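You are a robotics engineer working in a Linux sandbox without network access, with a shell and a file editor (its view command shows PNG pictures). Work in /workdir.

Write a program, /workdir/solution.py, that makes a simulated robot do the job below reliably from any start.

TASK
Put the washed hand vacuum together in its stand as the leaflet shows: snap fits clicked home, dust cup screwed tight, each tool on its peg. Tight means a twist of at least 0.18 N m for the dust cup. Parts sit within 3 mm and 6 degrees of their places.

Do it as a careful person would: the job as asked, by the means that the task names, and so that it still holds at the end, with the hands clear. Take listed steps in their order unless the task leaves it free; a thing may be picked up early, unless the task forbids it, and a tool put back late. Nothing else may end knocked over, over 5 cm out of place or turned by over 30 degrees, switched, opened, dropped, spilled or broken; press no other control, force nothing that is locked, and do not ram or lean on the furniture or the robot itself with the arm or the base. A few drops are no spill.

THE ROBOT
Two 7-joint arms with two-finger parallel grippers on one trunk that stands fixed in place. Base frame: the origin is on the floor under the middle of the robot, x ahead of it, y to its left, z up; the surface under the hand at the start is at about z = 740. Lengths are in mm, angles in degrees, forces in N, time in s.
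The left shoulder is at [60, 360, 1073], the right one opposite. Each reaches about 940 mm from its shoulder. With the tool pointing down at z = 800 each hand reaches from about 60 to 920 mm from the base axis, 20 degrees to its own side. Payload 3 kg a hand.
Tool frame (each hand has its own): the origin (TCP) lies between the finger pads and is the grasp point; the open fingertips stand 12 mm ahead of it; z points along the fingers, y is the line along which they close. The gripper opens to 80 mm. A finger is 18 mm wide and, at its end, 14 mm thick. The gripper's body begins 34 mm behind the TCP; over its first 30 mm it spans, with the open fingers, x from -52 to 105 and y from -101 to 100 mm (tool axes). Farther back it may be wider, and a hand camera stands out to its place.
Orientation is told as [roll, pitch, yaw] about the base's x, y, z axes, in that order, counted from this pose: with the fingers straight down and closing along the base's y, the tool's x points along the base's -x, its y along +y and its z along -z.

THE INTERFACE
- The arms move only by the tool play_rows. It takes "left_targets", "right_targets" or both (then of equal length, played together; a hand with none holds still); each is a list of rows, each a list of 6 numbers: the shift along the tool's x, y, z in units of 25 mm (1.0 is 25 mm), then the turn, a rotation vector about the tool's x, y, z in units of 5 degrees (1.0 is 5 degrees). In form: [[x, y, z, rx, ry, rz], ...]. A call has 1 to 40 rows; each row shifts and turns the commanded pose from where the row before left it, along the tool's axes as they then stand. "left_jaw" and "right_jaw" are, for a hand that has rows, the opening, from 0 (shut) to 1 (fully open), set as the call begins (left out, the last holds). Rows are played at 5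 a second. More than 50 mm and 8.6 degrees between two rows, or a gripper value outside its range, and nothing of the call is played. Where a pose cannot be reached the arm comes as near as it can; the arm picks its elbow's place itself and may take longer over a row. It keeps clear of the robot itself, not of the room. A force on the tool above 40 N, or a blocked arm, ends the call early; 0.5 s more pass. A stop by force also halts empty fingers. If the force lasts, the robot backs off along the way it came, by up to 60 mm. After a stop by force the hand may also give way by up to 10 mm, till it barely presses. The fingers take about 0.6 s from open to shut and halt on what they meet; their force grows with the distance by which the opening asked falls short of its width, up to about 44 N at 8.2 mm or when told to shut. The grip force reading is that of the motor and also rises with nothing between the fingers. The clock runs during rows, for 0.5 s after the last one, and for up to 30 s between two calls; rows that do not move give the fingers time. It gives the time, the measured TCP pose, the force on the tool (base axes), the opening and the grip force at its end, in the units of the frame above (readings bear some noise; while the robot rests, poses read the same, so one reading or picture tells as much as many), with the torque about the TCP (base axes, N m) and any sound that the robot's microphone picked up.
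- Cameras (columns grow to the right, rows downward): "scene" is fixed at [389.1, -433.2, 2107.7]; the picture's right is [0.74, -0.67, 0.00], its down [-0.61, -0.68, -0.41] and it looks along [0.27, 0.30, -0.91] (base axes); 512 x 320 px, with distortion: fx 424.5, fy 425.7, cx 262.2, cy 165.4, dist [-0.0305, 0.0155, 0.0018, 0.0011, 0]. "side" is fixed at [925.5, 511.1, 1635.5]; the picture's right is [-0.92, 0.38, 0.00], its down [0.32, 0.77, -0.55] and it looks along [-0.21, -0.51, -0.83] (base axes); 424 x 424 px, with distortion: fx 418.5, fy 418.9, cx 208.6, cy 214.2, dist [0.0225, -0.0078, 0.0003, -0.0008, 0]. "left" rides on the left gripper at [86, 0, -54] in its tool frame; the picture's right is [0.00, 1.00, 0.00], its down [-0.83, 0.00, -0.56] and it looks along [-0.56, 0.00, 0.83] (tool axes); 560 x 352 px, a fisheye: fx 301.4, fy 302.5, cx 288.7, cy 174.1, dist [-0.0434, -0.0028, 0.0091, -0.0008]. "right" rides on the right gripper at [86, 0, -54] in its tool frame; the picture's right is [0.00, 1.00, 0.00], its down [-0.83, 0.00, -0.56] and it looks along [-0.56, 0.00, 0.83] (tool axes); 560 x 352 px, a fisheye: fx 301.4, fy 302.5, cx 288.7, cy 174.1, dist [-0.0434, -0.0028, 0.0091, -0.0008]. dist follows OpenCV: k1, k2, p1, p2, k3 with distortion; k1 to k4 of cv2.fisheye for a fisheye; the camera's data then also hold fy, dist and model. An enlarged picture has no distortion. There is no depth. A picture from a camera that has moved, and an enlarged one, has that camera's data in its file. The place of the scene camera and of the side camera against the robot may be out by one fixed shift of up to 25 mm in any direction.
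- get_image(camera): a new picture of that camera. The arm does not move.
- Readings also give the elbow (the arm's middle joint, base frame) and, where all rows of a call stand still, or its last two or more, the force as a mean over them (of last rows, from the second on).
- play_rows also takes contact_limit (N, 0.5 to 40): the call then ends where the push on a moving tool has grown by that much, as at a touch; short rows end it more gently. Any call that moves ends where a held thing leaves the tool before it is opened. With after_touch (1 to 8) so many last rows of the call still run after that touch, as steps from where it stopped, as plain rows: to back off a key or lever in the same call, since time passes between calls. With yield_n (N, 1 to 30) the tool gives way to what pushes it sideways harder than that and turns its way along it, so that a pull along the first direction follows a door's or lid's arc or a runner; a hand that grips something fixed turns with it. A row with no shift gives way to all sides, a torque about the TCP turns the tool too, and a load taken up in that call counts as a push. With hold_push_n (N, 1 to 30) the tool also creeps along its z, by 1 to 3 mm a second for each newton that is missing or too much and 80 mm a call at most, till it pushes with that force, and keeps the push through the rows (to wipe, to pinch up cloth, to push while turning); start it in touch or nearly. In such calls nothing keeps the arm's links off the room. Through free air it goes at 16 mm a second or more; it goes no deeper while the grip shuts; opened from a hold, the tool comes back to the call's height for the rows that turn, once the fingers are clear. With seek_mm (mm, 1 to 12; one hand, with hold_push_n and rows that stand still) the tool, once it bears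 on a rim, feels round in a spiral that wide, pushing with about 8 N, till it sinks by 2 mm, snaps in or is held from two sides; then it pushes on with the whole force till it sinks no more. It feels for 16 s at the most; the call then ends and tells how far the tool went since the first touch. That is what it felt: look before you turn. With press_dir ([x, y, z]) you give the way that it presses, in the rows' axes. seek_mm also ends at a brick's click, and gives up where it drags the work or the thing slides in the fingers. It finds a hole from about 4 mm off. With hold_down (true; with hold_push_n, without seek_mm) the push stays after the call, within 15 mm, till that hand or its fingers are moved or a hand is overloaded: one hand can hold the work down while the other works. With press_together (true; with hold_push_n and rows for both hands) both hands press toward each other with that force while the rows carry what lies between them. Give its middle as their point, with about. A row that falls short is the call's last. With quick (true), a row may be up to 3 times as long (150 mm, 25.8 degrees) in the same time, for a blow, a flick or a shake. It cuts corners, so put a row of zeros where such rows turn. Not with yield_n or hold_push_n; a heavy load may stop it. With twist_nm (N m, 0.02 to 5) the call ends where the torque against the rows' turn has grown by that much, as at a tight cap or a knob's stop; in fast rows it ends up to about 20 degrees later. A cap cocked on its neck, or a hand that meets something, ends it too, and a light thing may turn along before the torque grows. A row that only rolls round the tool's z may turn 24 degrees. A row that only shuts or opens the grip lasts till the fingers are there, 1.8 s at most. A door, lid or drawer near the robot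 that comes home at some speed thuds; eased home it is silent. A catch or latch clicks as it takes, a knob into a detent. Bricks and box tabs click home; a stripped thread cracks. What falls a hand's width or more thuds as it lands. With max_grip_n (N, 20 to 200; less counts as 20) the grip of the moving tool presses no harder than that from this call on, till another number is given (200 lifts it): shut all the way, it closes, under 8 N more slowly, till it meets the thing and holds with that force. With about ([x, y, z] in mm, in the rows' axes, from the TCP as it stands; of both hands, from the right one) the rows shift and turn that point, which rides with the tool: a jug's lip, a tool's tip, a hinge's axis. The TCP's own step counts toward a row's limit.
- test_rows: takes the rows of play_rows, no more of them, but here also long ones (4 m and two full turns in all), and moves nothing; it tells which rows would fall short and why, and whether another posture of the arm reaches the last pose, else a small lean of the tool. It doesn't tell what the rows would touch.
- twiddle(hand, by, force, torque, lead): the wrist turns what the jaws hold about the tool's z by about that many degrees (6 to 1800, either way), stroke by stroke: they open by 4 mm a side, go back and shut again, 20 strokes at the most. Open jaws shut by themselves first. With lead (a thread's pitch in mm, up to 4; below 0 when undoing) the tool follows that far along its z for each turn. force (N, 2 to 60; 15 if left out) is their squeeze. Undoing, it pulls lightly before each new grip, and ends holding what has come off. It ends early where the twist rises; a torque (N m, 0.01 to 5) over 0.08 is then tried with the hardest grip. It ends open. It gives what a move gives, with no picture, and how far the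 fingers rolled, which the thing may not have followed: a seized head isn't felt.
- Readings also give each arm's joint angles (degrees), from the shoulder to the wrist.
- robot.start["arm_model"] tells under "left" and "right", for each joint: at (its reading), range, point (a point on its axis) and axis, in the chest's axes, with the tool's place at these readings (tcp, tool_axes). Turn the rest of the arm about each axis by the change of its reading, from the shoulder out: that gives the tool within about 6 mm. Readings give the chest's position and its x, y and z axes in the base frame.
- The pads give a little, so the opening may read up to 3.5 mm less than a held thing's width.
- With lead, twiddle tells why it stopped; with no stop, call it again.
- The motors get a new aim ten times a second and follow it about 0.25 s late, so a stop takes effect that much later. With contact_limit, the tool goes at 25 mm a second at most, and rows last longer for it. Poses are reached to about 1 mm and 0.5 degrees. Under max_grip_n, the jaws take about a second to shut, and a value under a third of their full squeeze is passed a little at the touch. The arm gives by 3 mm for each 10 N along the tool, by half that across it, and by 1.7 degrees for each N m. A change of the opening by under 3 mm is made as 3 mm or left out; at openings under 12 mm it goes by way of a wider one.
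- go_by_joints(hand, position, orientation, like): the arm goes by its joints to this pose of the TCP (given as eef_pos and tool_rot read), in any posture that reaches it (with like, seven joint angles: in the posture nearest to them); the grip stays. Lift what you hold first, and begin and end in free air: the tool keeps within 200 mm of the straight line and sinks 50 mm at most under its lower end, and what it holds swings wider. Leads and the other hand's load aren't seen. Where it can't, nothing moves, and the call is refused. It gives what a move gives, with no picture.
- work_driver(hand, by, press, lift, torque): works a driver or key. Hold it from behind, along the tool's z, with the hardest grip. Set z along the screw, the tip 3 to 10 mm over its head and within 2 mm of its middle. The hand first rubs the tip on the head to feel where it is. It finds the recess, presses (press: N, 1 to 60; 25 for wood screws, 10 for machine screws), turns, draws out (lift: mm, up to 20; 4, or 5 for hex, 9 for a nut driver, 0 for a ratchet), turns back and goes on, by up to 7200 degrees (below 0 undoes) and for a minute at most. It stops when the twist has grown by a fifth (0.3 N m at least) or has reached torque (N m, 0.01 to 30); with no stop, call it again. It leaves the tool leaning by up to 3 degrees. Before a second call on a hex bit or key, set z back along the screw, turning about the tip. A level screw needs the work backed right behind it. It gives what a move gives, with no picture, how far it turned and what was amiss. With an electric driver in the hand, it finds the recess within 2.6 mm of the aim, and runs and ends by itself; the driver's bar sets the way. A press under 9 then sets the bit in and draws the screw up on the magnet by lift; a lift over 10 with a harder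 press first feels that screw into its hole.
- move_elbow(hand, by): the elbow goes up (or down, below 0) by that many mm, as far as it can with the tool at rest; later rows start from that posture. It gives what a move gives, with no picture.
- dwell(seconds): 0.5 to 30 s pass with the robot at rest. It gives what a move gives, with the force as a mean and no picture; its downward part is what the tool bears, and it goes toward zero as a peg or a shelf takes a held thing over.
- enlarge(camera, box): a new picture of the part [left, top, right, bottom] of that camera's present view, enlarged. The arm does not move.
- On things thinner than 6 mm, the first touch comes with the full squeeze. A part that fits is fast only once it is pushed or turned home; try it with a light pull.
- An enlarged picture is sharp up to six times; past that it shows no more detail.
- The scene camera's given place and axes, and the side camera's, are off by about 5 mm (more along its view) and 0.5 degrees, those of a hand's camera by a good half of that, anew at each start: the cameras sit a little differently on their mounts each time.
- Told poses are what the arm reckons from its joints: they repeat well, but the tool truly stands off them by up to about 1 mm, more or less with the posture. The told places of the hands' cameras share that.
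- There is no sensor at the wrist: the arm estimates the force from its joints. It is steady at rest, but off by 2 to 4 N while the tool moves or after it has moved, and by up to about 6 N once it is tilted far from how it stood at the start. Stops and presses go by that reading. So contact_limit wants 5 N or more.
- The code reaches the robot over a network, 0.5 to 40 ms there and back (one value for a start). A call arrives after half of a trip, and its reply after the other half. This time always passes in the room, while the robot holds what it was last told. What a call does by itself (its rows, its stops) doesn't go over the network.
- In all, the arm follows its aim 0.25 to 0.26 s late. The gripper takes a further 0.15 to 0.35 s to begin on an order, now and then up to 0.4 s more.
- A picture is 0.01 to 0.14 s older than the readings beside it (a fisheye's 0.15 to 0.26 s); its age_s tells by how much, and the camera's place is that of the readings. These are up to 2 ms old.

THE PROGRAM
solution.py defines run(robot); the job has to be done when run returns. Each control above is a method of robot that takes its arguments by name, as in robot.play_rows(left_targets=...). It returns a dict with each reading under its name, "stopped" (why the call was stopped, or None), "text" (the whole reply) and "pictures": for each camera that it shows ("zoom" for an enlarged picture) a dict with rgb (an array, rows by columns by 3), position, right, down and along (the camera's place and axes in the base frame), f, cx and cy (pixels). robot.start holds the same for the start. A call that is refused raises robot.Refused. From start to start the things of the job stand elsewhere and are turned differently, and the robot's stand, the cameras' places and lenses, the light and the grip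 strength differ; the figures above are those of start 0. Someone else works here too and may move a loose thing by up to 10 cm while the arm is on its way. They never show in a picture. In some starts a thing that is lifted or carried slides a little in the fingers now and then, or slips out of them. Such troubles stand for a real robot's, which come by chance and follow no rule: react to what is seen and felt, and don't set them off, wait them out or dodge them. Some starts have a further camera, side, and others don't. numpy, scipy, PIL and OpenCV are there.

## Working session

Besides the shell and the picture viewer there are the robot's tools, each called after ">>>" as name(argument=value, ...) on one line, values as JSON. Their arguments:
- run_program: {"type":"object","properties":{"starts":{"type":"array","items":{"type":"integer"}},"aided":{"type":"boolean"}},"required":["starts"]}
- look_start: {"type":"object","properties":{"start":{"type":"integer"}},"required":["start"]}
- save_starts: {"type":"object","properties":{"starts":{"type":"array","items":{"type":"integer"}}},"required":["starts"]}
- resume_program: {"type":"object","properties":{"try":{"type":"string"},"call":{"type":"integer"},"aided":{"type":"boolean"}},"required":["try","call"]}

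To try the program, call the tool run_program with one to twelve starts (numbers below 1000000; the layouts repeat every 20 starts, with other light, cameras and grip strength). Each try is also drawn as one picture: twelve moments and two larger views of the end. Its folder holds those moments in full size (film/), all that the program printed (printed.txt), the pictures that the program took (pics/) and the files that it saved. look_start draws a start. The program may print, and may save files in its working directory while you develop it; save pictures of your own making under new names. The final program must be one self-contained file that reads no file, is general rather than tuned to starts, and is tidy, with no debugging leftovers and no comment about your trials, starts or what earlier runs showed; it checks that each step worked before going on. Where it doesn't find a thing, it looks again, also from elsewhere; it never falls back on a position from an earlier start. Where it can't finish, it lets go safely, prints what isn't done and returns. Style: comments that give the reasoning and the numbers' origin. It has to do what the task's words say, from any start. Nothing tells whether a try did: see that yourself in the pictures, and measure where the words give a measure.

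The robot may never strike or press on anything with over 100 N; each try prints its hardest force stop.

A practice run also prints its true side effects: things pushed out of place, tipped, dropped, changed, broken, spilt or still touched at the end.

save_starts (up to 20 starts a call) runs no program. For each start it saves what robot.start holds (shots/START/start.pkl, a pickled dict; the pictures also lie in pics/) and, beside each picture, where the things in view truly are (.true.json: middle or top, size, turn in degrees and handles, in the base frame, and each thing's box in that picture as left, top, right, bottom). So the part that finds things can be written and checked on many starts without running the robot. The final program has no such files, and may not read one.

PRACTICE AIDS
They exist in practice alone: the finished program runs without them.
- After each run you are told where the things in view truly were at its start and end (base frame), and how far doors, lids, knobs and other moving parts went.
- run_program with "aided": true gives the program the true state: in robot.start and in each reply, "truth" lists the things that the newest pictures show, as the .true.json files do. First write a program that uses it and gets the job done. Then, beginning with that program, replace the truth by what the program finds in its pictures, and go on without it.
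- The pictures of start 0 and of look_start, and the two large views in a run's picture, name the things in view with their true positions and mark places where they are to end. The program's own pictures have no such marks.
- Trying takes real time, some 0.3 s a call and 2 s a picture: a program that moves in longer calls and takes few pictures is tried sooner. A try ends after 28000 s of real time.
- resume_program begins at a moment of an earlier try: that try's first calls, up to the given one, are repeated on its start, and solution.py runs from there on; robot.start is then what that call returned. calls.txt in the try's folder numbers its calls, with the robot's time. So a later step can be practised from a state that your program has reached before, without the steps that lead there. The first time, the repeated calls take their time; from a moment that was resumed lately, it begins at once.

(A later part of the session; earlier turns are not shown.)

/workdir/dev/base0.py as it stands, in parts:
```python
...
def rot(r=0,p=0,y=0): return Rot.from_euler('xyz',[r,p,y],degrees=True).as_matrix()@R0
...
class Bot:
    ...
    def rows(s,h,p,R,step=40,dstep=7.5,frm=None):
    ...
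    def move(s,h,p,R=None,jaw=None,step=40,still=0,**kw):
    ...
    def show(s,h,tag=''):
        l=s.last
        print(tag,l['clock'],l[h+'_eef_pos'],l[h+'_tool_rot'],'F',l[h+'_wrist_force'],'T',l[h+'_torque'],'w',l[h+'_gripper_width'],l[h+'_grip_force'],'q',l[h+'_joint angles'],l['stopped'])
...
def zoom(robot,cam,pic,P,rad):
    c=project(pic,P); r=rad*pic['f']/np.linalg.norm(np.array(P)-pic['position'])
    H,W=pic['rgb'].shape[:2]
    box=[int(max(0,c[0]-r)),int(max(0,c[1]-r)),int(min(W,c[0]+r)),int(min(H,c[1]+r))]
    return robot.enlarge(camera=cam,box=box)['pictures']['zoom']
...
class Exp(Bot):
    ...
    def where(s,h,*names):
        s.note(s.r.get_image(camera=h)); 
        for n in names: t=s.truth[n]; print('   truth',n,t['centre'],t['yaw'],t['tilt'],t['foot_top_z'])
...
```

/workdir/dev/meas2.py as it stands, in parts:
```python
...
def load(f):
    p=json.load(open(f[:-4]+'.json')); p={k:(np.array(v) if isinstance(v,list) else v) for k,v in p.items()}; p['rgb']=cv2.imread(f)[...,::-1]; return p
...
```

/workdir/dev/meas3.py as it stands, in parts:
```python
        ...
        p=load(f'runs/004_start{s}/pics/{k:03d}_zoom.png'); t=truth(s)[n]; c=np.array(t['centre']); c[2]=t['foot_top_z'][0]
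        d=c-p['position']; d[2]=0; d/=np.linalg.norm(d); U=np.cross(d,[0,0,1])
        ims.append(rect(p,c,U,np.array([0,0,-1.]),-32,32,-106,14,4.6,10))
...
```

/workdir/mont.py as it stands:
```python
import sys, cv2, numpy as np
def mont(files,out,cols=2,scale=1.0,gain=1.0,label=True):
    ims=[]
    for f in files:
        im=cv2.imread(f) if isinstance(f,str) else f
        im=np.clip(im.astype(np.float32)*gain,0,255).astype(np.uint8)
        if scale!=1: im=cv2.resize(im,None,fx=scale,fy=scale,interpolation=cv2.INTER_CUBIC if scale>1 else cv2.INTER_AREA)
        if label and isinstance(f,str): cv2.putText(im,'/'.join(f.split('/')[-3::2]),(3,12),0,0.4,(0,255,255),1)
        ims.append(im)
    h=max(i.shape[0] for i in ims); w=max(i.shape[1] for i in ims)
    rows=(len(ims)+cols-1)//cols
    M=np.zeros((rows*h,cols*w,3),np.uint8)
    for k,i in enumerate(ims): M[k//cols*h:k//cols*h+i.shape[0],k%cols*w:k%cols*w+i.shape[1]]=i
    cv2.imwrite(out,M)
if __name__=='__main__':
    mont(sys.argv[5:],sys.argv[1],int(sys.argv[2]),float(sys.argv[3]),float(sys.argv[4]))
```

View /workdir/v/a.png

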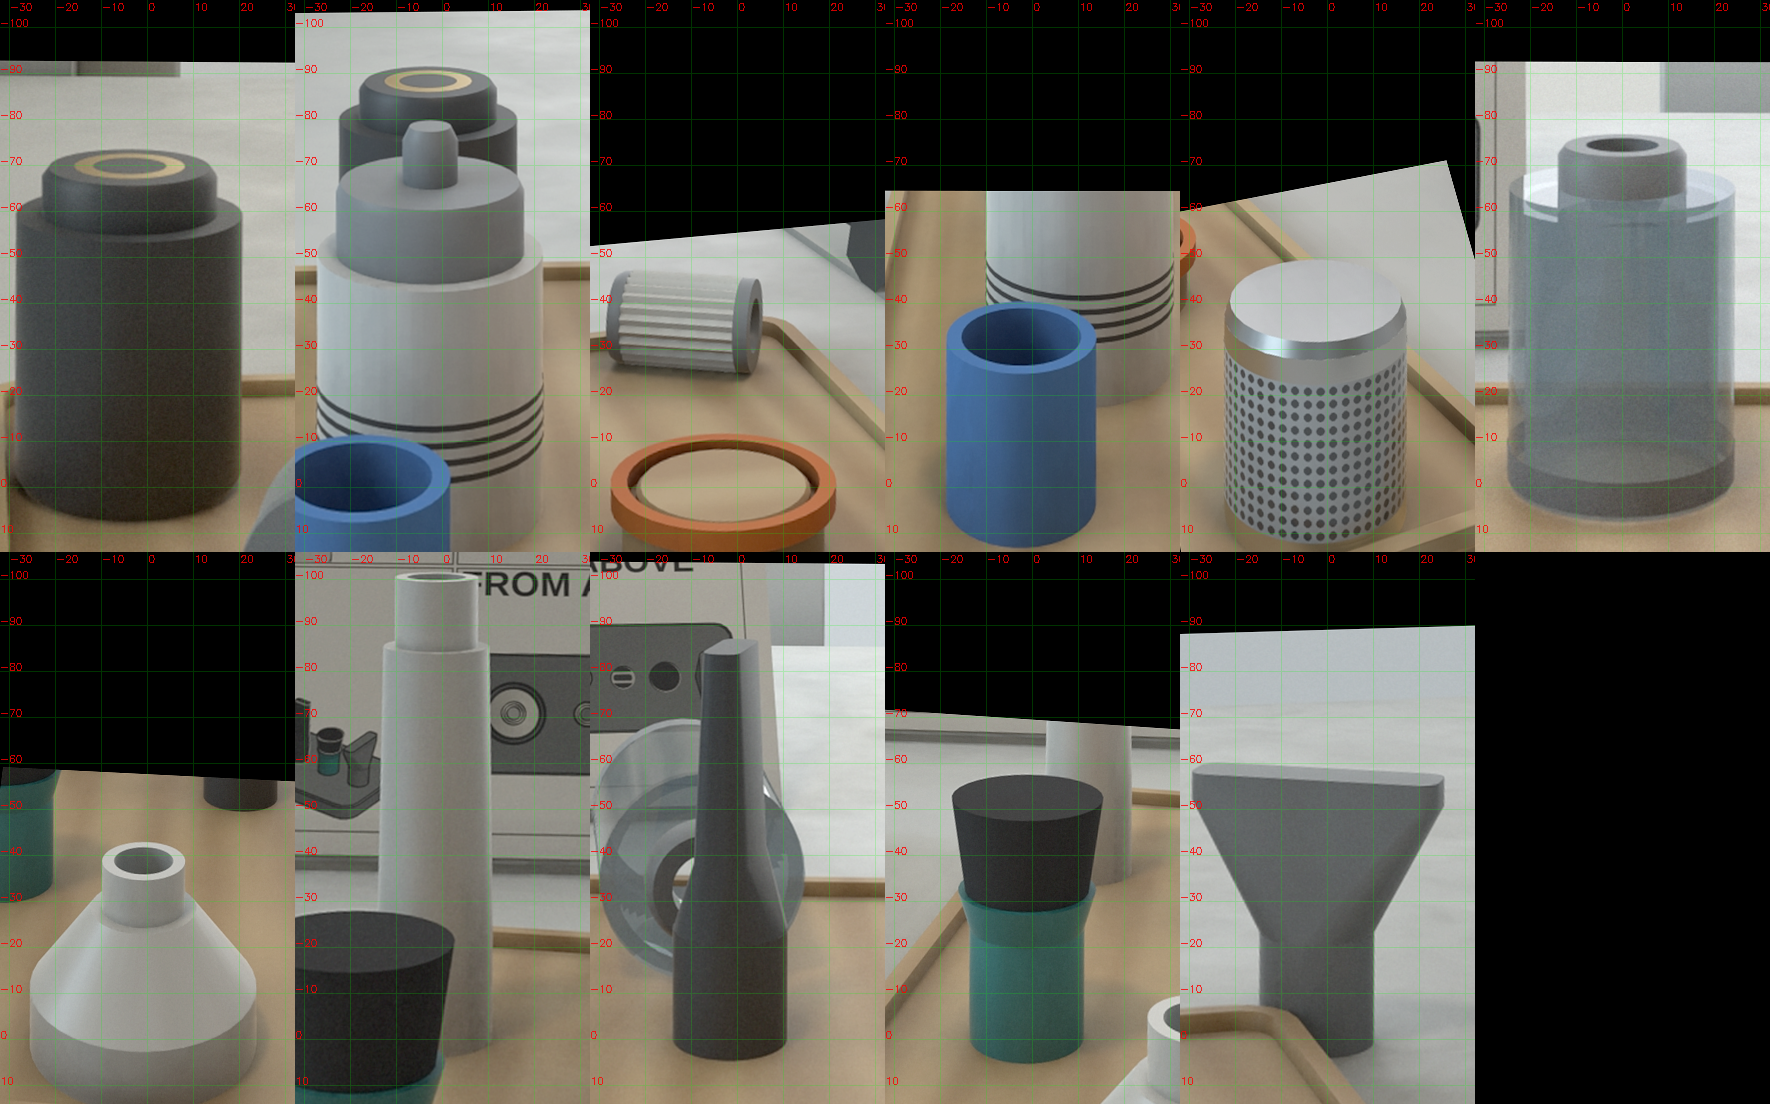

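```bash
cd /workdir; mkdir -p src; cat > src/10_geometry.py <<'E'
import itertools
import math

import cv2
import numpy as np
from scipy.ndimage import maximum_filter
from scipy.spatial.transform import Rotation

# ======================================================================================
# Poses: 4 x 4 matrices, lengths in mm, angles in degrees
# ======================================================================================

X, Y, Z = np.eye(3)


def unit(v):
    return v / np.maximum(np.linalg.norm(v, axis=-1, keepdims=True), 1e-9)


def pose(axes=np.eye(3), at=(0, 0, 0)):
    T = np.eye(4)
    T[:3, :3], T[:3, 3] = axes, at
    return T


def shift(*v):
    return pose(at=v[0] if len(v) == 1 else v)


def turn(axis, degrees):
    return pose(Rotation.from_rotvec(np.asarray(axis) * math.radians(degrees)).as_matrix())


def inverse(T):
    return pose(T[:3, :3].T, -T[:3, :3].T @ T[:3, 3])


def apply(T, points):
    return points @ T[:3, :3].T + T[:3, 3]


def about(T, centre):
    """The motion T, its turn taken round `centre`."""
    return shift(centre) @ T @ shift(-np.asarray(centre))


def nudge(step):
    """A small motion from six numbers: a shift in mm, then a rotation vector in radians."""
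    return pose(Rotation.from_rotvec(step[3:]).as_matrix(), step[:3])


def rotvec(axes):
    return Rotation.from_matrix(axes).as_rotvec()


def angle(a, b):
    return math.degrees(math.acos(np.clip(unit(a) @ unit(b), -1, 1)))


def swing(a, b):
    """The shortest turn that takes direction a to direction b."""
    return turn(unit(np.cross(a, b)), angle(a, b))


def heading(v):
    return math.degrees(math.atan2(v[1], v[0]))


def apart(A, B):
    """Distance and angle between two poses."""
    return (np.linalg.norm(A[:3, 3] - B[:3, 3]),
            math.degrees(np.linalg.norm(rotvec(A[:3, :3].T @ B[:3, :3]))))


def between(A, B, share):
    return pose(A[:3, :3] @ Rotation.from_rotvec(share * rotvec(A[:3, :3].T @ B[:3, :3])).as_matrix(),
                A[:3, 3] + share * (B[:3, 3] - A[:3, 3]))


E
cat > src/20_solids.py <<'E'
# ======================================================================================
# Shapes
# ======================================================================================

class Solid:
    """A turned body round the z axis.

    The outline is a closed list of (radius, height, paint), running up the outside and down the
    inside; the paint is that of the band that begins there. Two more numbers in a row pull that
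    section apart along x and y into a rounded rectangle (flat nozzles, plates).
    """
    CELL, PAD = 0.25, 8.0       # grid and border of the distance map of the section

    def __init__(self, outline, at=(0, 0, 0), spacing=1.5):
        self.at = np.array(at, float)
        self.rows = np.array([(r, z, *(more or (0, 0))) for r, z, _, *more in outline], float)
        self.paints = [row[2] for row in outline]
        self._map_section()
        self._sample_surface(spacing)

    def _map_section(self):
        r, z = self.rows[:, 0], self.rows[:, 1]
        self.floor = z.min() - self.PAD
        size = np.array([z.max() + self.PAD - self.floor, r.max() + 2 * self.PAD]) / self.CELL
        mask = np.zeros(size.astype(int) + 1, np.uint8)
        # The section is drawn across the axis, so that the axis doesn't count as a surface.
        corners = np.c_[np.where(r > 0, r + self.PAD, 0), z - self.floor] / self.CELL
        cv2.fillPoly(mask, [np.round(corners).astype(np.int32)], 1)
        outside, inside = (cv2.distanceTransform(m, cv2.DIST_L2, 5) for m in (1 - mask, mask))
        self.section = (outside - np.maximum(inside - 1, 0)) * self.CELL
        outer = self.rows[r > 0]
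        self.stretch = outer[np.argsort(outer[:, 1], kind="stable")][:, 1:] if outer[:, 2:].any() else None

    def distance(self, points):
        """Distance of points from the surface, below zero inside."""
        x, y, z = np.moveaxis(points - self.at, -1, 0)
        if self.stretch is not None:
            heights, along_x, along_y = self.stretch.T
            x = np.maximum(np.abs(x) - np.interp(z, heights, along_x), 0)
            y = np.maximum(np.abs(y) - np.interp(z, heights, along_y), 0)
        row, col = (z - self.floor) / self.CELL, (np.hypot(x, y) + self.PAD) / self.CELL
        i, j = np.clip(row, 0, self.section.shape[0] - 1), np.minimum(col, self.section.shape[1] - 1)
        near = self.section[(i + 0.5).astype(int), (j + 0.5).astype(int)]
        beyond = np.hypot(row - i, col - j) * self.CELL
        return np.where(beyond > 0, np.maximum(np.hypot(near, beyond), near + 0.8 * beyond), near)

    def _sample_surface(self, spacing):
        """Points on the edges of a fine mesh, each with the normals of the two faces that meet there."""
        quarter = np.linspace(0, 90, 13)
        phi = np.radians(np.concatenate([quarter + 90 * k for k in range(4)]))
        corner = np.repeat([[1, 1], [-1, 1], [-1, -1], [1, -1]], len(quarter), axis=0)
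        ray = np.c_[np.cos(phi), np.sin(phi)]
        mesh = np.array([np.c_[r * ray + corner * (max(ex, 1e-3), max(ey, 1e-3)), np.full(len(phi), z)]
                         for r, z, ex, ey in self.rows]) + self.at
        round_ = np.roll(mesh, -1, 1) - mesh
        up = np.roll(mesh, -1, 0) - mesh
        normal = unit(np.cross(unit(round_) + unit(np.roll(round_, -1, 0)), up + np.roll(up, -1, 1)))
        edges, faces = [], []
        for i, (r, *_) in enumerate(self.rows):
            if r > 0:
                length = np.r_[0, np.cumsum(np.linalg.norm(round_[i], axis=1))]
                s = np.arange(spacing / 2, length[-1], spacing)
                k = np.searchsorted(length, s) - 1
                tangent = unit(round_[i, k])
                sharp = (np.sum(normal[i, k] * normal[i - 1, k], 1) < math.cos(math.radians(28))) \
                    | (self.paints[i] != self.paints[i - 1])
                edges.append((mesh[i, k] + tangent * (s - length[k])[:, None], tangent,
                              normal[i, k], normal[i - 1, k], sharp, np.full(len(k), i)))
            if r > 0 or self.rows[(i + 1) % len(self.rows), 0] > 0:
                count = math.ceil(np.linalg.norm(up[i], axis=1).max() / spacing)
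                for share in (np.arange(count) + 0.5) / count:
                    points = mesh[i] + share * up[i]
                    edges.append((points, unit(up[i]), normal[i], np.roll(normal[i], 1, 0),
                                  np.zeros(len(phi), bool), np.full(len(phi), i + share)))
                    for part in np.arange(0.5, 8) / 8:
                        faces.append((points + part * (round_[i] + share * (np.roll(up[i], -1, 0) - up[i])),
                                      normal[i], np.full(len(phi), PAINT_NAMES.index(self.paints[i])),
                                      np.linalg.norm(round_[i] * (1 - share) + round_[(i + 1) % len(mesh)] * share, axis=1)
                                      * np.linalg.norm(up[i], axis=1) / count))
        self.edges = [np.concatenate(column) for column in zip(*edges)]
        self.faces = [np.concatenate(column) for column in zip(*faces)]


class Shape:
    """One or more solids that make up a thing."""

    def __init__(self, *solids):
        self.solids = solids
        self.edge_at, self.tangent, self.normal_a, self.normal_b, self.sharp, self.row = (
            np.concatenate(column) for column in zip(*(s.edges for s in solids)))
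        at, normal, paint, area = (np.concatenate(column) for column in zip(*(s.faces for s in solids)))
        # 1200 points spread by area serve for colours and for clearances.
        pick = np.searchsorted(np.cumsum(area) / area.sum(), np.random.default_rng(0).random(1200))
        self.skin, self.skin_normal, self.skin_paint = at[pick], normal[pick], paint[pick]
        low, high = self.edge_at.min(0), self.edge_at.max(0)
        self.middle, self.height = (low + high) / 2, high[2]
        self.bound = np.linalg.norm(self.edge_at - self.middle, axis=1).max()
        self.radius = np.hypot(*self.edge_at[:, :2].T).max()
        self.round = len(solids) == 1 and solids[0].stretch is None
        self.templates = {}

    def distance(self, points):
        return np.min([s.distance(points) for s in self.solids], axis=0)

    def blocks(self, points, eye):
        """Which of the points the shape hides from the eye (all in its own frame)."""
        ray = unit(eye - points)
        along = np.sum((self.middle - points) * ray, 1)
        half = np.sqrt(np.maximum(self.bound ** 2 - np.sum((self.middle - points) ** 2, 1) + along ** 2, 0))
        go, stop = np.maximum(along - half, 0.8), np.minimum(along + half, np.linalg.norm(eye - points, axis=1))
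        hidden = np.zeros(len(points), bool)
        live = np.flatnonzero(go < stop)
        while len(live):
            gap = self.distance(points[live] + go[live, None] * ray[live])
            hidden[live[gap < -0.2]] = True
            go[live] += np.maximum(0.8 * gap, 1.0)
            live = live[(gap >= -0.2) & (go[live] < stop[live])]
        return hidden

    def edges_seen_from(self, eye):
        """Indices of the edge points that show: outlines, creases and changes of paint."""
        sight = eye - self.edge_at
        a, b = np.sum(sight * self.normal_a, 1) > 0, np.sum(sight * self.normal_b, 1) > 0
        index = np.flatnonzero((a != b) | (self.sharp & a))
        return index[~self.blocks(self.edge_at[index], eye)]

    def skin_seen_from(self, eye):
        facing = np.sum(unit(eye - self.skin) * self.skin_normal, 1)
        index = np.flatnonzero(facing > 0.35)
        return index[~self.blocks(self.skin[index], eye)]


E
cat > dev/outlines.py <<'E'
PAINT_NAMES=['black','gold','white','grey','orange','blue','steel','mesh','paper','glass','teal','hole','wood','card','slate']
O=dict(
battery=[(0,0,'black'),(23,0,'black'),(24.5,1.5,'black'),(24.5,58,'black'),(19,58,'black'),(19,66,'black'),(17.5,68,'black'),(12,68,'gold'),(8,68,'black'),(0,68,'black')],
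motor=[(0,12,'hole'),(19.5,12,'hole'),(19.5,3,'hole'),(21.5,0,'white'),(24.5,0,'white'),(24.5,23.5,'black'),(24.5,24.5,'white'),(24.5,26.5,'black'),(24.5,27.5,'white'),(24.5,29.5,'black'),(24.5,30.5,'white'),(24.5,32.5,'black'),(24.5,33.5,'white'),(24.5,54,'white'),(20.3,54,'grey'),(20.3,68.5,'grey'),(19.5,70,'grey'),(6,70,'grey'),(6,79,'grey'),(4.5,82,'grey'),(0,82,'grey')],
ring=[(20.7,0,'orange'),(24.5,0,'orange'),(24.5,5,'orange'),(20.7,5,'orange')],
filter=[(0,14,'hole'),(6.3,14,'hole'),(6.3,2,'hole'),(8,0,'grey'),(12.5,0,'grey'),(12.5,4,'paper'),(12.5,36,'grey'),(12.5,38.5,'grey'),(11,40,'grey'),(0,40,'grey')],
foam=[(13,0,'blue'),(16.5,0,'blue'),(16.5,36,'blue'),(13,36,'blue')],
strainer=[(0,42,'hole'),(17.5,42,'hole'),(17.5,0,'steel'),(19.6,0,'steel'),(19.6,4,'mesh'),(19.6,38,'steel'),(19.6,42.5,'steel'),(18.3,45,'steel'),(0,45,'steel')],
cup=[(21.5,0,'slate'),(24.5,0,'slate'),(24.5,7,'glass'),(24.5,62,'glass'),(14,62,'grey'),(14,70,'grey'),(12.5,72,'grey'),(8,72,'hole'),(8,60,'glass'),(21.5,60,'glass')],
cone=[(16,0,'white'),(24.5,0,'white'),(24.5,10,'white'),(11,29,'white'),(9,29,'white'),(9,38,'white'),(6.5,38,'hole'),(6.5,11,'hole'),(14.5,11,'hole')],
tube=[(10,0,'white'),(12.5,0,'white'),(12.5,24,'white'),(11.5,85,'white'),(9,85,'white'),(9,100,'white'),(6.5,100,'hole'),(6.5,22,'hole'),(9.5,22,'hole')],
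crevice=[(0,22,'hole'),(9.5,22,'hole'),(10,0,'black'),(12.5,0,'black'),(12.5,24,'black'),(5,40,'black',6,1),(3,85,'black',7,1),(0,85,'black')],
brush=[(0,22,'hole'),(9.5,22,'hole'),(10,0,'teal'),(12.5,0,'teal'),(12.5,24,'teal'),(15,32,'teal'),(14,32,'black'),(16.5,52,'black'),(0,52,'black')],
mattress=[(0,22,'hole'),(9.5,22,'hole'),(10,0,'grey'),(12.5,0,'grey'),(12.5,24,'grey'),(4,52,'grey',2,23.5),(4,58,'grey',2,23.5),(0,58,'grey')],
plate=[(0,0,'grey'),(20,0,'grey',120,40),(20,18,'grey',120,40),(18,20,'grey',120,40),(0,20,'grey')],
socket=[(25,20,'grey'),(31.5,20,'grey'),(30,46,'grey'),(27.5,46,'hole')],
peg=[(0,20,'grey'),(9,20,'grey'),(9,37,'grey'),(7,41,'grey'),(0,41,'grey')],
)
E
cat dev/base0.py > solution.py; cat >> solution.py <<'E'
import pickle
def run(robot):
    b=Exp(robot); T=dict(b.truth); out=[]
    def look(h,P,yaw,pitch,dist):
        R=rot(0,pitch,yaw); d=R@np.array([-.45,0,.89]); c=np.array(P)-d*dist; p=c-R@np.array([86,0,-54])
        b.move(h,[*b.cmd[h][0][:2],max(b.cmd[h][0][2],p[2])]); b.move(h,[*p[:2],b.cmd[h][0][2]],R); b.move(h,p,R,still=7); b.cmd[h]=b.pose(h); b.show(h)
        pic=robot.get_image(camera=h)['pictures'][h]; out.append(('all',h,pic,b.pose(h),80)); return pic
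    L=['battery pack','motor unit','sealing ring','pleated filter','foam sleeve','mesh strainer']; Rr=['dust cup','nose cone','extension tube','crevice nozzle','dusting brush','mattress nozzle']
    for h,names,sg in(('left',L,1),('right',Rr,-1)):
        o='right' if h=='left' else 'left'
        b.move(o,[480,-400*sg,1050],rot())
        S=np.array(T['vacuum stand']['centre'])
        for yaw,pitch in[(0,0),(-70,0),(70,0)]:
            pic=look(h,S+[0,60*sg,0],yaw,pitch,260)
            for dy in(75,-60): out.append(('stand',h,zoom(robot,h,pic,S+[0,dy,0],75),b.pose(h),80))
        C=np.mean([T[n]['centre'] for n in names],0)
        for yaw,pitch,d in[(0,8,300),(-70,-15,290),(70,-15,290),(0,-28,310)]:
            pic=look(h,C,yaw,pitch,d)
            for n in names: out.append((n,h,zoom(robot,h,pic,T[n]['centre'],max(T[n]['size'])*.6+8),b.pose(h),80))
    pickle.dump((T,out),open('views.pkl','wb'))
E
```

```text
(no output)
```

>>> run_program(starts=[17,9], aided=true)

```text
start 17: the program ran to its end; ended at 87 s after 118 calls; force stops 0; side effects: none; picture: runs/008_start17/film.png
truly, at the start (base frame, mm): battery pack middle [746.0, 303.0, 780.0], turned -152.0 degrees; sealing ring middle [676.0, 173.0, 760.0], turned -86.0 degrees; foam sleeve middle [572.0, 253.0, 764.0], turned -74.0 degrees; mesh strainer middle [573.0, 150.0, 768.0], turned -50.0 degrees; extension tube middle [629.0, -390.0, 796.0], turned -35.0 degrees; crevice nozzle middle [594.0, -331.0, 788.0], turned -157.0 degrees; dusting brush middle [681.0, -471.0, 772.0], turned -155.0 degrees; mattress nozzle middle [551.0, -419.0, 775.0], turned -121.0 degrees; motor unit middle [647.0, 260.0, 770.0], turned -118.0 degrees; pleated filter middle [752.0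, 230.0, 758.0], turned 179.0 degrees; dust cup middle [738.0, -330.0, 782.0], turned -90.0 degrees; nose cone middle [714.0, -407.0, 765.0], turned -99.0 degrees; vacuum parts tray middle [673.0, 223.0, 751.0], turned -86.0 degrees; nozzle tray middle [653.0, -380.0, 745.0], turned -90.0 degrees; vacuum stand middle [678.0, -80.0, 763.0], turned -90.0 degrees
truly, at the end (base frame, mm): battery pack middle [746.0, 303.0, 780.0], turned -152.0 degrees; sealing ring middle [676.0, 173.0, 760.0], turned -86.0 degrees; foam sleeve middle [572.0, 253.0, 764.0], turned -74.0 degrees; mesh strainer middle [573.0, 150.0, 768.0], turned -50.0 degrees; extension tube middle [629.0, -390.0, 796.0], turned -35.0 degrees; crevice nozzle middle [594.0, -331.0, 788.0], turned -157.0 degrees; dusting brush middle [681.0, -471.0, 772.0], turned -155.0 degrees; mattress nozzle middle [551.0, -419.0, 775.0], turned -121.0 degrees; motor unit middle [647.0, 260.0, 770.0], turned -118.0 degrees; pleated filter middle [752.0, 230.0, 758.0], turned 179.0 degrees; dust cup middle [738.0, -330.0, 782.0], turned -90.0 degrees; nose cone middle [714.0, -407.0, 765.0], turned -99.0 degrees; nozzle tray middle [653.0, -380.0, 745.0], turned -90.0 degrees; vacuum parts tray middle [673.0, 223.0, 751.0], turned -86.0 degrees; vacuum stand middle [678.0, -80.0, 763.0], turned -90.0 degrees
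 6.8 [647.3, -19.7, 940.4] [0.0, 0.0, 0.0] F [0.3, 1.0, -0.9] T [-0.13, 0.11, 0.02] w 79.9 0.0 q [22.7, 34.6, 12.5, 89.2, -8.4, 57.1, 37.7] None
 12.2 [667.2, 9.2, 940.2] [0.2, 0.1, -70.0] F [-0.4, 0.8, -0.4] T [-0.14, 0.01, -0.05] w 79.9 0.0 q [11.4, 36.7, 23.3, 88.3, -16.3, 58.3, -30.8] None
 19.3 [667.4, -48.8, 940.3] [0.0, 0.2, 69.9] F [0.0, 0.2, -0.8] T [-0.13, 0.04, -0.03] w 79.9 0.0 q [34.5, 40.4, -0.8, 78.4, 0.9, 61.1, 103.4] None
 24.9 [641.5, 227.5, 985.3] [0.1, 8.1, 0.1] F [0.4, 0.6, -1.2] T [-0.1, 0.04, 0.0] w 79.9 0.0 q [8.8, 17.5, 3.9, 106.6, 0.5, 63.8, 12.4] None
 30.3 [628.6, 318.5, 952.3] [-0.1, -15.1, -69.9] F [1.4, 0.1, -0.9] T [-0.06, 0.19, -0.11] w 79.9 0.1 q [-7.0, 10.7, 8.8, 125.5, 19.6, 40.0, -83.0] None
 37.5 [627.3, 138.0, 952.1] [-0.1, -15.2, 69.7] F [-0.1, -0.7, -1.2] T [-0.04, 0.12, 0.06] w 79.9 0.1 q [32.9, 19.1, -8.7, 111.8, -15.9, 51.5, 104.4] None
 43.0 [508.9, 228.2, 937.1] [-0.3, -27.9, 0.4] F [-0.4, -1.8, 1.0] T [-0.04, 0.19, 0.2] w 79.9 0.1 q [22.9, -4.0, -14.0, 153.4, -60.4, 5.7, 68.1] None
 50.3 [647.0, -140.5, 940.5] [0.0, 0.0, 0.0] F [-0.4, -1.1, 1.9] T [-0.09, 0.05, 0.28] w 79.9 0.1 q [13.6, 22.0, 7.4, 108.9, -3.7, 49.3, 22.9] None
 55.7 [667.5, -110.9, 940.5] [-0.1, 0.1, -69.9] F [-1.2, -0.8, -0.5] T [-0.05, -0.07, 0.06] w 79.9 0.1 q [24.8, 26.7, -2.8, 101.3, 1.8, 52.2, 91.0] None
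 62.8 [667.5, -168.9, 940.1] [-0.3, 0.2, 69.7] F [0.1, 2.0, 1.4] T [-0.48, 0.08, 0.05] w 79.9 0.0 q [1.7, 24.4, 17.3, 106.4, -9.6, 50.4, -46.0] None
 68.4 [632.4, -391.8, 997.0] [0.1, 8.1, 0.2] F [0.6, 1.2, 0.2] T [-0.49, 0.24, 0.12] w 79.9 0.0 q [-6.5, 13.0, 3.6, 111.2, -1.2, 63.9, -2.5] None
 73.8 [618.5, -301.4, 966.1] [0.0, -14.9, -70.2] F [-1.2, 0.4, 1.0] T [-0.14, -0.19, 0.05] w 79.9 0.0 q [7.3, 8.9, 1.9, 124.6, -21.1, 45.6, 94.1] None
 81.1 [619.3, -480.8, 964.2] [-0.1, -15.2, 70.0] F [-0.1, 1.3, 1.1] T [-0.18, -0.08, 0.32] w 79.9 0.0 q [-21.8, 11.3, 6.5, 121.4, 19.0, 47.6, -98.4] None
 86.5 [499.2, -392.1, 950.8] [-0.4, -28.1, 0.3] F [-0.9, 1.2, 2.0] T [-0.33, 0.04, 0.04] w 79.9 0.0 q [-13.7, -10.5, 18.5, 161.4, 44.3, 0.9, -39.1] None

start 9: the program ran to its end; ended at 89 s after 118 calls; force stops 0; side effects: none; picture: runs/008_start9/film.png
truly, at the start (base frame, mm): battery pack middle [753.0, 224.0, 780.0], turned -95.0 degrees; sealing ring middle [660.0, 132.0, 760.0], turned -95.0 degrees; foam sleeve middle [580.0, 255.0, 764.0], turned 1.0 degrees; mesh strainer middle [741.0, 94.0, 768.0], turned -128.0 degrees; extension tube middle [630.0, -443.0, 796.0], turned -173.0 degrees; crevice nozzle middle [605.0, -345.0, 788.0], turned -176.0 degrees; dusting brush middle [576.0, -460.0, 772.0], turned 41.0 degrees; mattress nozzle middle [679.0, -407.0, 775.0], turned -30.0 degrees; motor unit middle [669.0, 232.0, 787.0], turned -95.0 degrees; pleated filter middle [740.0, 171.0, 758.0], turned -101.0 degrees; dust cup middle [746.0, -368.0, 782.0], turned -87.0 degrees; nose cone middle [767.0, -435.0, 765.0], turned -81.0 degrees; vacuum parts tray middle [664.0, 182.0, 751.0], turned -95.0 degrees; nozzle tray middle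 [664.0, -423.0, 745.0], turned -87.0 degrees; vacuum stand middle [678.0, -130.0, 763.0], turned -90.0 degrees
truly, at the end (base frame, mm): battery pack middle [753.0, 224.0, 780.0], turned -95.0 degrees; sealing ring middle [660.0, 132.0, 760.0], turned -95.0 degrees; foam sleeve middle [580.0, 255.0, 764.0], turned 1.0 degrees; mesh strainer middle [741.0, 94.0, 768.0], turned -128.0 degrees; extension tube middle [630.0, -443.0, 796.0], turned -173.0 degrees; crevice nozzle middle [605.0, -345.0, 788.0], turned -176.0 degrees; dusting brush middle [576.0, -460.0, 772.0], turned 41.0 degrees; mattress nozzle middle [679.0, -407.0, 775.0], turned -30.0 degrees; motor unit middle [669.0, 232.0, 787.0], turned -95.0 degrees; pleated filter middle [740.0, 171.0, 758.0], turned -101.0 degrees; dust cup middle [746.0, -368.0, 782.0], turned -87.0 degrees; nose cone middle [767.0, -435.0, 765.0], turned -81.0 degrees; nozzle tray middle [664.0, -423.0, 745.0], turned -87.0 degrees; vacuum stand middle [678.0, -130.0, 763.0], turned -90.0 degrees; vacuum parts tray middle [664.0, 182.0, 751.0], turned -95.0 degrees
 6.5 [647.1, -69.9, 940.7] [0.0, 0.0, 0.1] F [-0.3, -1.5, 1.2] T [0.26, 0.05, 0.05] w 80.0 0.1 q [28.4, 40.0, 10.4, 79.8, -7.6, 60.9, 40.3] None
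 11.9 [666.9, -41.0, 940.0] [0.2, 0.0, -70.0] F [-2.3, -1.3, 0.7] T [0.21, -0.36, 0.02] w 80.0 0.1 q [17.7, 41.5, 21.4, 79.7, -16.1, 61.7, -28.2] None
 19.2 [667.4, -100.0, 940.4] [0.2, 0.1, 69.8] F [1.6, 1.7, 2.4] T [-0.07, 0.29, 0.05] w 80.0 0.1 q [38.6, 47.8, -2.3, 65.6, 2.1, 66.8, 106.0] None
 24.8 [671.5, 185.2, 987.3] [0.1, 7.8, 0.1] F [0.2, -0.3, 1.4] T [0.17, 0.03, 0.11] w 80.0 0.0 q [12.0, 23.9, 4.0, 96.7, 0.4, 66.9, 15.7] None
 30.4 [657.8, 274.3, 954.7] [-0.2, -14.8, -70.0] F [-0.4, 0.6, 1.5] T [0.22, -0.02, 0.06] w 80.0 0.2 q [-6.9, 15.3, 13.1, 119.0, 15.3, 40.8, -75.6] None
 37.8 [657.8, 94.7, 955.9] [-0.2, -14.7, 69.8] F [-0.1, 0.0, 0.2] T [-0.17, -0.04, 0.12] w 80.0 0.2 q [38.7, 26.5, -13.0, 100.2, -10.7, 55.8, 102.9] None
 43.5 [538.7, 184.8, 940.1] [0.1, -28.1, 0.1] F [-0.7, -1.0, 1.2] T [0.09, 0.05, 0.11] w 80.0 0.1 q [32.8, 1.1, -17.7, 146.7, -53.6, 8.5, 67.0] None
 51.6 [647.4, -190.1, 940.4] [0.0, 0.0, 0.0] F [-0.3, 0.5, -0.2] T [-0.08, -0.05, -0.02] w 80.0 0.0 q [8.7, 19.7, 7.9, 112.5, -3.5, 48.0, 18.5] None
 57.1 [666.7, -160.7, 940.5] [-0.1, 0.1, -70.1] F [0.2, 0.1, -1.0] T [0.02, -0.13, -0.11] w 80.0 0.1 q [19.8, 23.7, -1.8, 105.9, 1.1, 50.5, 87.5] None
 64.3 [667.7, -219.3, 940.6] [-0.2, 0.1, 69.8] F [0.4, -0.3, 0.3] T [0.05, -0.04, -0.05] w 80.0 0.1 q [-2.9, 22.2, 17.1, 109.6, -8.7, 49.3, -51.0] None
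 70.0 [649.1, -410.1, 996.5] [0.2, 8.3, 0.2] F [1.4, 0.4, 1.0] T [-0.03, 0.01, -0.02] w 80.0 0.1 q [-8.3, 16.1, 3.9, 106.8, -1.7, 65.4, -3.8] None
 75.7 [634.6, -320.0, 965.9] [0.1, -15.1, -70.0] F [0.2, -0.3, -0.1] T [-0.04, 0.02, -0.12] w 80.0 0.1 q [7.1, 10.8, 0.0, 122.3, -20.9, 45.3, 91.5] None
 83.1 [634.0, -499.3, 964.3] [-0.1, -15.2, 69.6] F [-0.5, -0.6, -0.7] T [0.01, -0.09, 0.0] w 80.0 0.2 q [-27.0, 14.3, 10.4, 117.3, 16.9, 48.7, -97.7] None
 88.9 [514.5, -410.5, 950.7] [-0.5, -27.9, 0.6] F [0.0, 0.1, -1.1] T [-0.08, -0.11, 0.01] w 80.0 0.1 q [-18.3, -8.1, 20.0, 158.2, 44.8, 2.2, -42.7] None
```

```bash
cd /workdir; cat > src/30_views.py <<'E'
# ======================================================================================
# Pictures, and fitting shapes to their edges
# ======================================================================================

class Thing:
    def __init__(self, name, T):
        self.name, self.shape, self.T = name, SHAPES[name], T

    @property
    def centre(self):
        return apply(self.T, self.shape.middle)

    @property
    def axis(self):
        return self.T[:3, 2]

    @property
    def skin(self):
        return apply(self.T, self.shape.skin)

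    @property
    def foot(self):
        return apply(self.T, self.shape.edge_at)[:, 2].min()

    def distance(self, points):
        return self.shape.distance(apply(inverse(self.T), points))


class Mount:
    """How far a hand camera truly sits off its told place (found by the calibration)."""

    def __init__(self):
        self.T = np.eye(4)


class View:
    """A picture from a hand camera, with the pose and the opening of that hand."""

    def __init__(self, picture, mount, tool, opening):
        self.picture, self.mount, self.tool, self.opening = picture, mount, tool, opening
        u, _, v = np.linalg.svd(np.c_[picture["right"], picture["down"], picture["along"]])
        self.told = pose(u @ v, picture["position"])
        self.rgb = np.asarray(picture["rgb"])
        self.kept = {}

    @property
    def T(self):
        return self.told @ self.mount.T

    @property
    def eye(self):
        return self.T[:3, 3]

    def pixels(self, points):
        p = self.picture
        x, y, z = np.moveaxis(apply(inverse(self.T).astype(points.dtype), points), -1, 0)
        if p.get("model") == "fisheye":
            r = np.hypot(x, y) + 1e-6
            theta = np.minimum(np.arctan2(r, z), 1.4)
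            k, t2 = [float(v) for v in p["dist"]], theta * theta
            s = theta * (1 + t2 * (k[0] + t2 * (k[1] + t2 * (k[2] + t2 * k[3])))) / r
        else:
            s = 1 / np.maximum(z, 1e-3)
        return np.stack([p["f"] * x * s + p["cx"], p.get("fy", p["f"]) * y * s + p["cy"]], -1)

    def within(self, uv, border=3):
        rows, cols = self.rgb.shape[:2]
        u, v = uv[..., 0], uv[..., 1]
        return (u > border) & (u < cols - 1 - border) & (v > border) & (v < rows - 1 - border)

    def behind_hand(self, points):
        """Which points the hand's own fingers and body hide, with 1.5 mm to spare."""
        back = inverse(self.tool)
        eye = apply(back, self.eye)
        ray = apply(back, points) - eye
        ray[np.abs(ray) < 1e-6] = 1e-6
        hidden = np.zeros(len(points), bool)
        for low, high in np.concatenate([finger_boxes(self.opening), BODY_BOXES[:1]]):
            a, b = (low - 1.5 - eye) / ray, (high + 1.5 - eye) / ray
            enter, leave = np.minimum(a, b).max(1), np.maximum(a, b).min(1)
            hidden |= (enter < leave) & (enter < 1) & (leave > 0)
        return hidden

    def shows(self, points, others=()):
        seen = self.within(self.pixels(points)) & ~self.behind_hand(points)
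        for other in others:
            back = inverse(other.T)
            seen[seen] = ~other.shape.blocks(apply(back, points[seen]), apply(back, self.eye))
        return seen

    def tones(self, blur):
        """The picture on a scale that lifts the dark tones, so that black parts keep their edges."""
        if blur not in self.kept:
            self.kept[blur] = cv2.GaussianBlur(100 * np.log(self.rgb.astype(np.float32) + 40), (0, 0), blur)
        return self.kept[blur]

    def edges_near(self, points, tangents, reach):
        """Looks across each model edge, `reach` mm to either side.

        Gives the direction in space in which it looked, and for 31 places along it the offset in mm
        and the strength (0 to 1) of the picture edge there.
        """
        uv = self.pixels(points)
        slopes = np.stack([self.pixels(points + 0.1 * e) - uv for e in np.eye(3)], 1) / 0.1
        along = unit(np.einsum("nk,nkj->nj", tangents, slopes))
        across = along[:, ::-1] * (1, -1)
        direction = np.einsum("nkj,nj->nk", slopes, across)
        scale = np.maximum(np.linalg.norm(direction, axis=1), 1e-3)         # pixels per mm
        step = max(0.5, reach * np.median(scale) / 15)
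        blur = 1.0 if step < 1.4 else 2.0 if step < 2.8 else 4.0
        places = np.arange(-17, 18) * step
        profile = 0
        for aside in (-2.0, 0.0, 2.0):
            at = (uv[:, None] + places[:, None] * across[:, None] + aside * along[:, None]).astype(np.float32)
            profile = profile + cv2.remap(self.tones(blur), at[..., 0], at[..., 1], cv2.INTER_LINEAR,
                                          borderMode=cv2.BORDER_REPLICATE) / 3
        contrast = np.sqrt(np.mean((profile[:, 2:] - profile[:, :-2]) ** 2, 2)) / (2 * step) * 2.5 * math.hypot(blur, 1)
        left, middle, right = contrast[:, :-2], contrast[:, 1:-1], contrast[:, 2:]
        peak = (middle > left) & (middle >= right)
        fine = 0.5 * (left - right) / np.minimum(left + right - 2 * middle, -1e-6)
        offset = (places[2:-2] + np.clip(fine, -0.5, 0.5) * step) / scale[:, None]
        # A step of 8 on this scale is 8 % in brightness: plain to see, and well above the grain.
        return unit(direction), offset, np.where(peak, middle ** 2 / (middle ** 2 + 8.0 ** 2), 0)


def visible_edges(thing, view, others=()):
    index = thing.shape.edges_seen_from(apply(inverse(thing.T), view.eye))
    others = [o for o in others if o is not thing]
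    return index[view.shows(apply(thing.T, thing.shape.edge_at[index]), others)]


def fit(things, views, slack, others=(), reaches=(3.0, 1.5, 0.8), mount=None):
    """Moves the things till their edges lie on those of the pictures.

    slack gives for each thing how far its pose may be out (mm along x, y, z, then degrees about
    them). With `mount`, that camera's place on its hand is fitted too. Returns for each thing the
    share of its visible edge points that found an edge within about 0.5 mm.
    """
    spread = np.concatenate([np.asarray(s, float) * (1, 1, 1, *[math.radians(1)] * 3) for s in slack]
                            + [MOUNT_SLACK if mount else np.zeros(6)])
    moved = np.zeros(len(spread))
    found = [0.0] * len(things)
    for reach in reaches:
        blocks = []
        for (k, thing), view in itertools.product(enumerate(things), views):
            index = visible_edges(thing, view, [*things, *others])
            if len(index) < 10:
                continue
            points = apply(thing.T, thing.shape.edge_at[index])
            direction, offset, strength = view.edges_near(points, thing.shape.tangent[index] @ thing.T[:3, :3].T, reach)
            slope = np.zeros((len(index), len(spread)))
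            slope[:, 6 * k:6 * k + 6] = np.c_[direction, np.cross(points - thing.centre, direction)]
            if view.mount is mount:
                axes = view.T[:3, :3]
                slope[:, -6:] = -np.c_[direction @ axes, np.cross(points - view.eye, direction) @ axes]
            blocks.append((slope * spread, offset, strength, np.full(len(index), k)))
        if not blocks:
            break
        slope, offset, strength, owner = (np.concatenate(column) for column in zip(*blocks))
        step = np.zeros(len(spread))        # in units of the slack, so that the prior is the identity
        for width in reach * np.array([0.6, 0.5, 0.4, 0.33, 0.27, 0.27]):
            miss = offset - (slope @ step)[:, None]
            vote = strength * np.exp(-0.5 * (miss / width) ** 2)
            share = vote / (vote.sum(1, keepdims=True) + 0.1)
            # Neighbouring points err together, so each counts as a measurement good to 1 mm only.
            weight = share.sum(1)
            step = np.linalg.solve(slope.T @ (slope * weight[:, None]) + np.eye(len(step)),
                                   slope.T @ np.sum(share * offset, 1) - moved)
        moved += step
        miss = offset - (slope @ step)[:, None]
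        hit = np.max(strength * np.exp(-0.5 * (miss / 0.4) ** 2), 1)
        for k, thing in enumerate(things):
            thing.T = about(nudge((step * spread)[6 * k:6 * k + 6]), thing.centre) @ thing.T
            found[k] = hit[owner == k].mean() if np.any(owner == k) else 0.0
        if mount:
            mount.T = mount.T @ nudge((step * spread)[-6:])
    return found


E
cat > dev/tmpdefs.py <<'E'
import sys,pickle; sys.path.insert(0,'dev')
exec(open('src/10_geometry.py').read()); exec(open('src/20_solids.py').read()); exec(open('src/30_views.py').read()); exec(open('dev/outlines.py').read())
MOUNT_SLACK=np.array([3,3,3,.008,.008,.008])
BODY_BOXES=np.array([[[-22,-101,-108],[22,101,-34]]],float)
def finger_boxes(w):
    one=np.array([[[-9,0,-6.5],[9,14,12]],[[-10.5,6,-22],[10.5,22,-6]],[[-11.5,9,-34],[11.5,26,-22]]],float)+[0,w/2,0]
    o=one*[1,-1,1]; return np.concatenate([one,np.stack([o.min(1),o.max(1)],1)])
def mk(O):
    S={k:Shape(Solid(v)) for k,v in O.items() if k not in('plate','socket','peg')}
    S['stand']=Shape(Solid(O['plate'],spacing=3),Solid(O['socket'],(-95,0,0)),*[Solid(O['peg'],(x,0,0)) for x in(-25,20,65,110)])
    return S
SHAPES=mk(O)
NAMES={'battery pack':'battery','motor unit':'motor','sealing ring':'ring','pleated filter':'filter','foam sleeve':'foam','mesh strainer':'strainer','dust cup':'cup','nose cone':'cone','extension tube':'tube','crevice nozzle':'crevice','dusting brush':'brush','mattress nozzle':'mattress','vacuum stand':'stand'}
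def draw(view,things,others=(),gain=1.0,col=(0,255,0),im=None):
    if im is None: im=(255*(view.rgb[...,::-1]/255.)**.8).astype(np.uint8).copy()
    for t in things:
        i=visible_edges(t,view,[*things,*others])
        for u,v in view.pixels(apply(t.T,t.shape.edge_at[i])): cv2.circle(im,(int(round(u*16)),int(round(v*16))),12,col,-1,cv2.LINE_AA,4)
    return im
E
cat > dev/meas4.py <<'E'
exec(open('dev/tmpdefs.py').read())
from mont import mont
import time
def loadrun(d):
    T,out=pickle.load(open(d+'/views.pkl','rb')); M={'left':Mount(),'right':Mount()}
    V=[(n,h,View(p,M[h],pose(pr[1],pr[0]),w)) for n,h,p,pr,w in out]
    th={}
    for n,t in T.items():
        if n not in NAMES: continue
        k=NAMES[n]; S=SHAPES[k]
        if t['tilt']<45: th[k]=Thing(k,shift(t['centre'][0],t['centre'][1],t['foot_top_z'][0])@turn(Z,t['yaw']))
    for h in M:
        vs=[v for n,hh,v in V if hh==h and n=='stand']
        f=fit([th['stand']],vs,[(3,3,3,.01,.01,1)],reaches=(6,4,3,1.5,.8),mount=M[h])
        print(h,f,M[h].T[:3,3].round(2),np.degrees(rotvec(M[h].T[:3,:3])).round(2),th['stand'].T[:3,3].round(2),heading(th['stand'].T[:3,0]),'mount in tool',(inverse(vs[0].tool)@vs[0].T)[:3,3].round(2))
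    for n,t in T.items():
        k=NAMES.get(n)
        if k in(None,'stand'): continue
        vs=[v for nn,hh,v in V if nn==n]
        if k not in th:
            best=[]
            for a in range(0,360,20):
                x=Thing(k,shift(*t['centre'])@turn(Z,a)@turn(Y,90)@shift(-SHAPES[k].middle)); best.append((fit([x],vs[:2],[(2,2,1,1,1,15)],th.values(),reaches=(5,3,1.5))[0],a,x))
            th[k]=max(best)[2]
        f=fit([th[k]],vs,[(2,2,2,.1,.1,5)],th.values(),reaches=(4,3,1.5,.8))
        print('  ',k,np.round(f,2),(th[k].centre-t['centre']).round(1),round(th[k].foot,1),'axis',round(heading(th[k].axis)) if t['tilt']>45 else round(heading(th[k].T[:3,0])),t['yaw'])
    return T,V,th
if __name__=='__main__':
    sys.path.insert(0,'.')
    t0=time.time()
    T,V,th=loadrun('runs/008_start9'); T,V,th=loadrun('runs/008_start17'); print(time.time()-t0)
    ims=[draw([v for n,h,v in V if NAMES.get(n,n)==k][j],[th[k]],th.values()) for k,j in[('stand',0),('stand',3),('motor',0),('filter',0),('crevice',0),('crevice',1),('mattress',0),('mattress',2),('cup',1)]]
    mont(ims,'v/a.png',3,1,1)
E
export PYTHONPATH=/workdir; python3 dev/meas4.py
```

```text
Traceback (most recent call last):
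  File "/workdir/dev/meas4.py", line 1, in <module>
    exec(open('dev/tmpdefs.py').read())
    ~~~~^^^^^^^^^^^^^^^^^^^^^^^^^^^^^^^
  File "<string>", line 2, in <module>
  File "<string>", line 4, in <module>
ModuleNotFoundError: No module named 'cv2'
```

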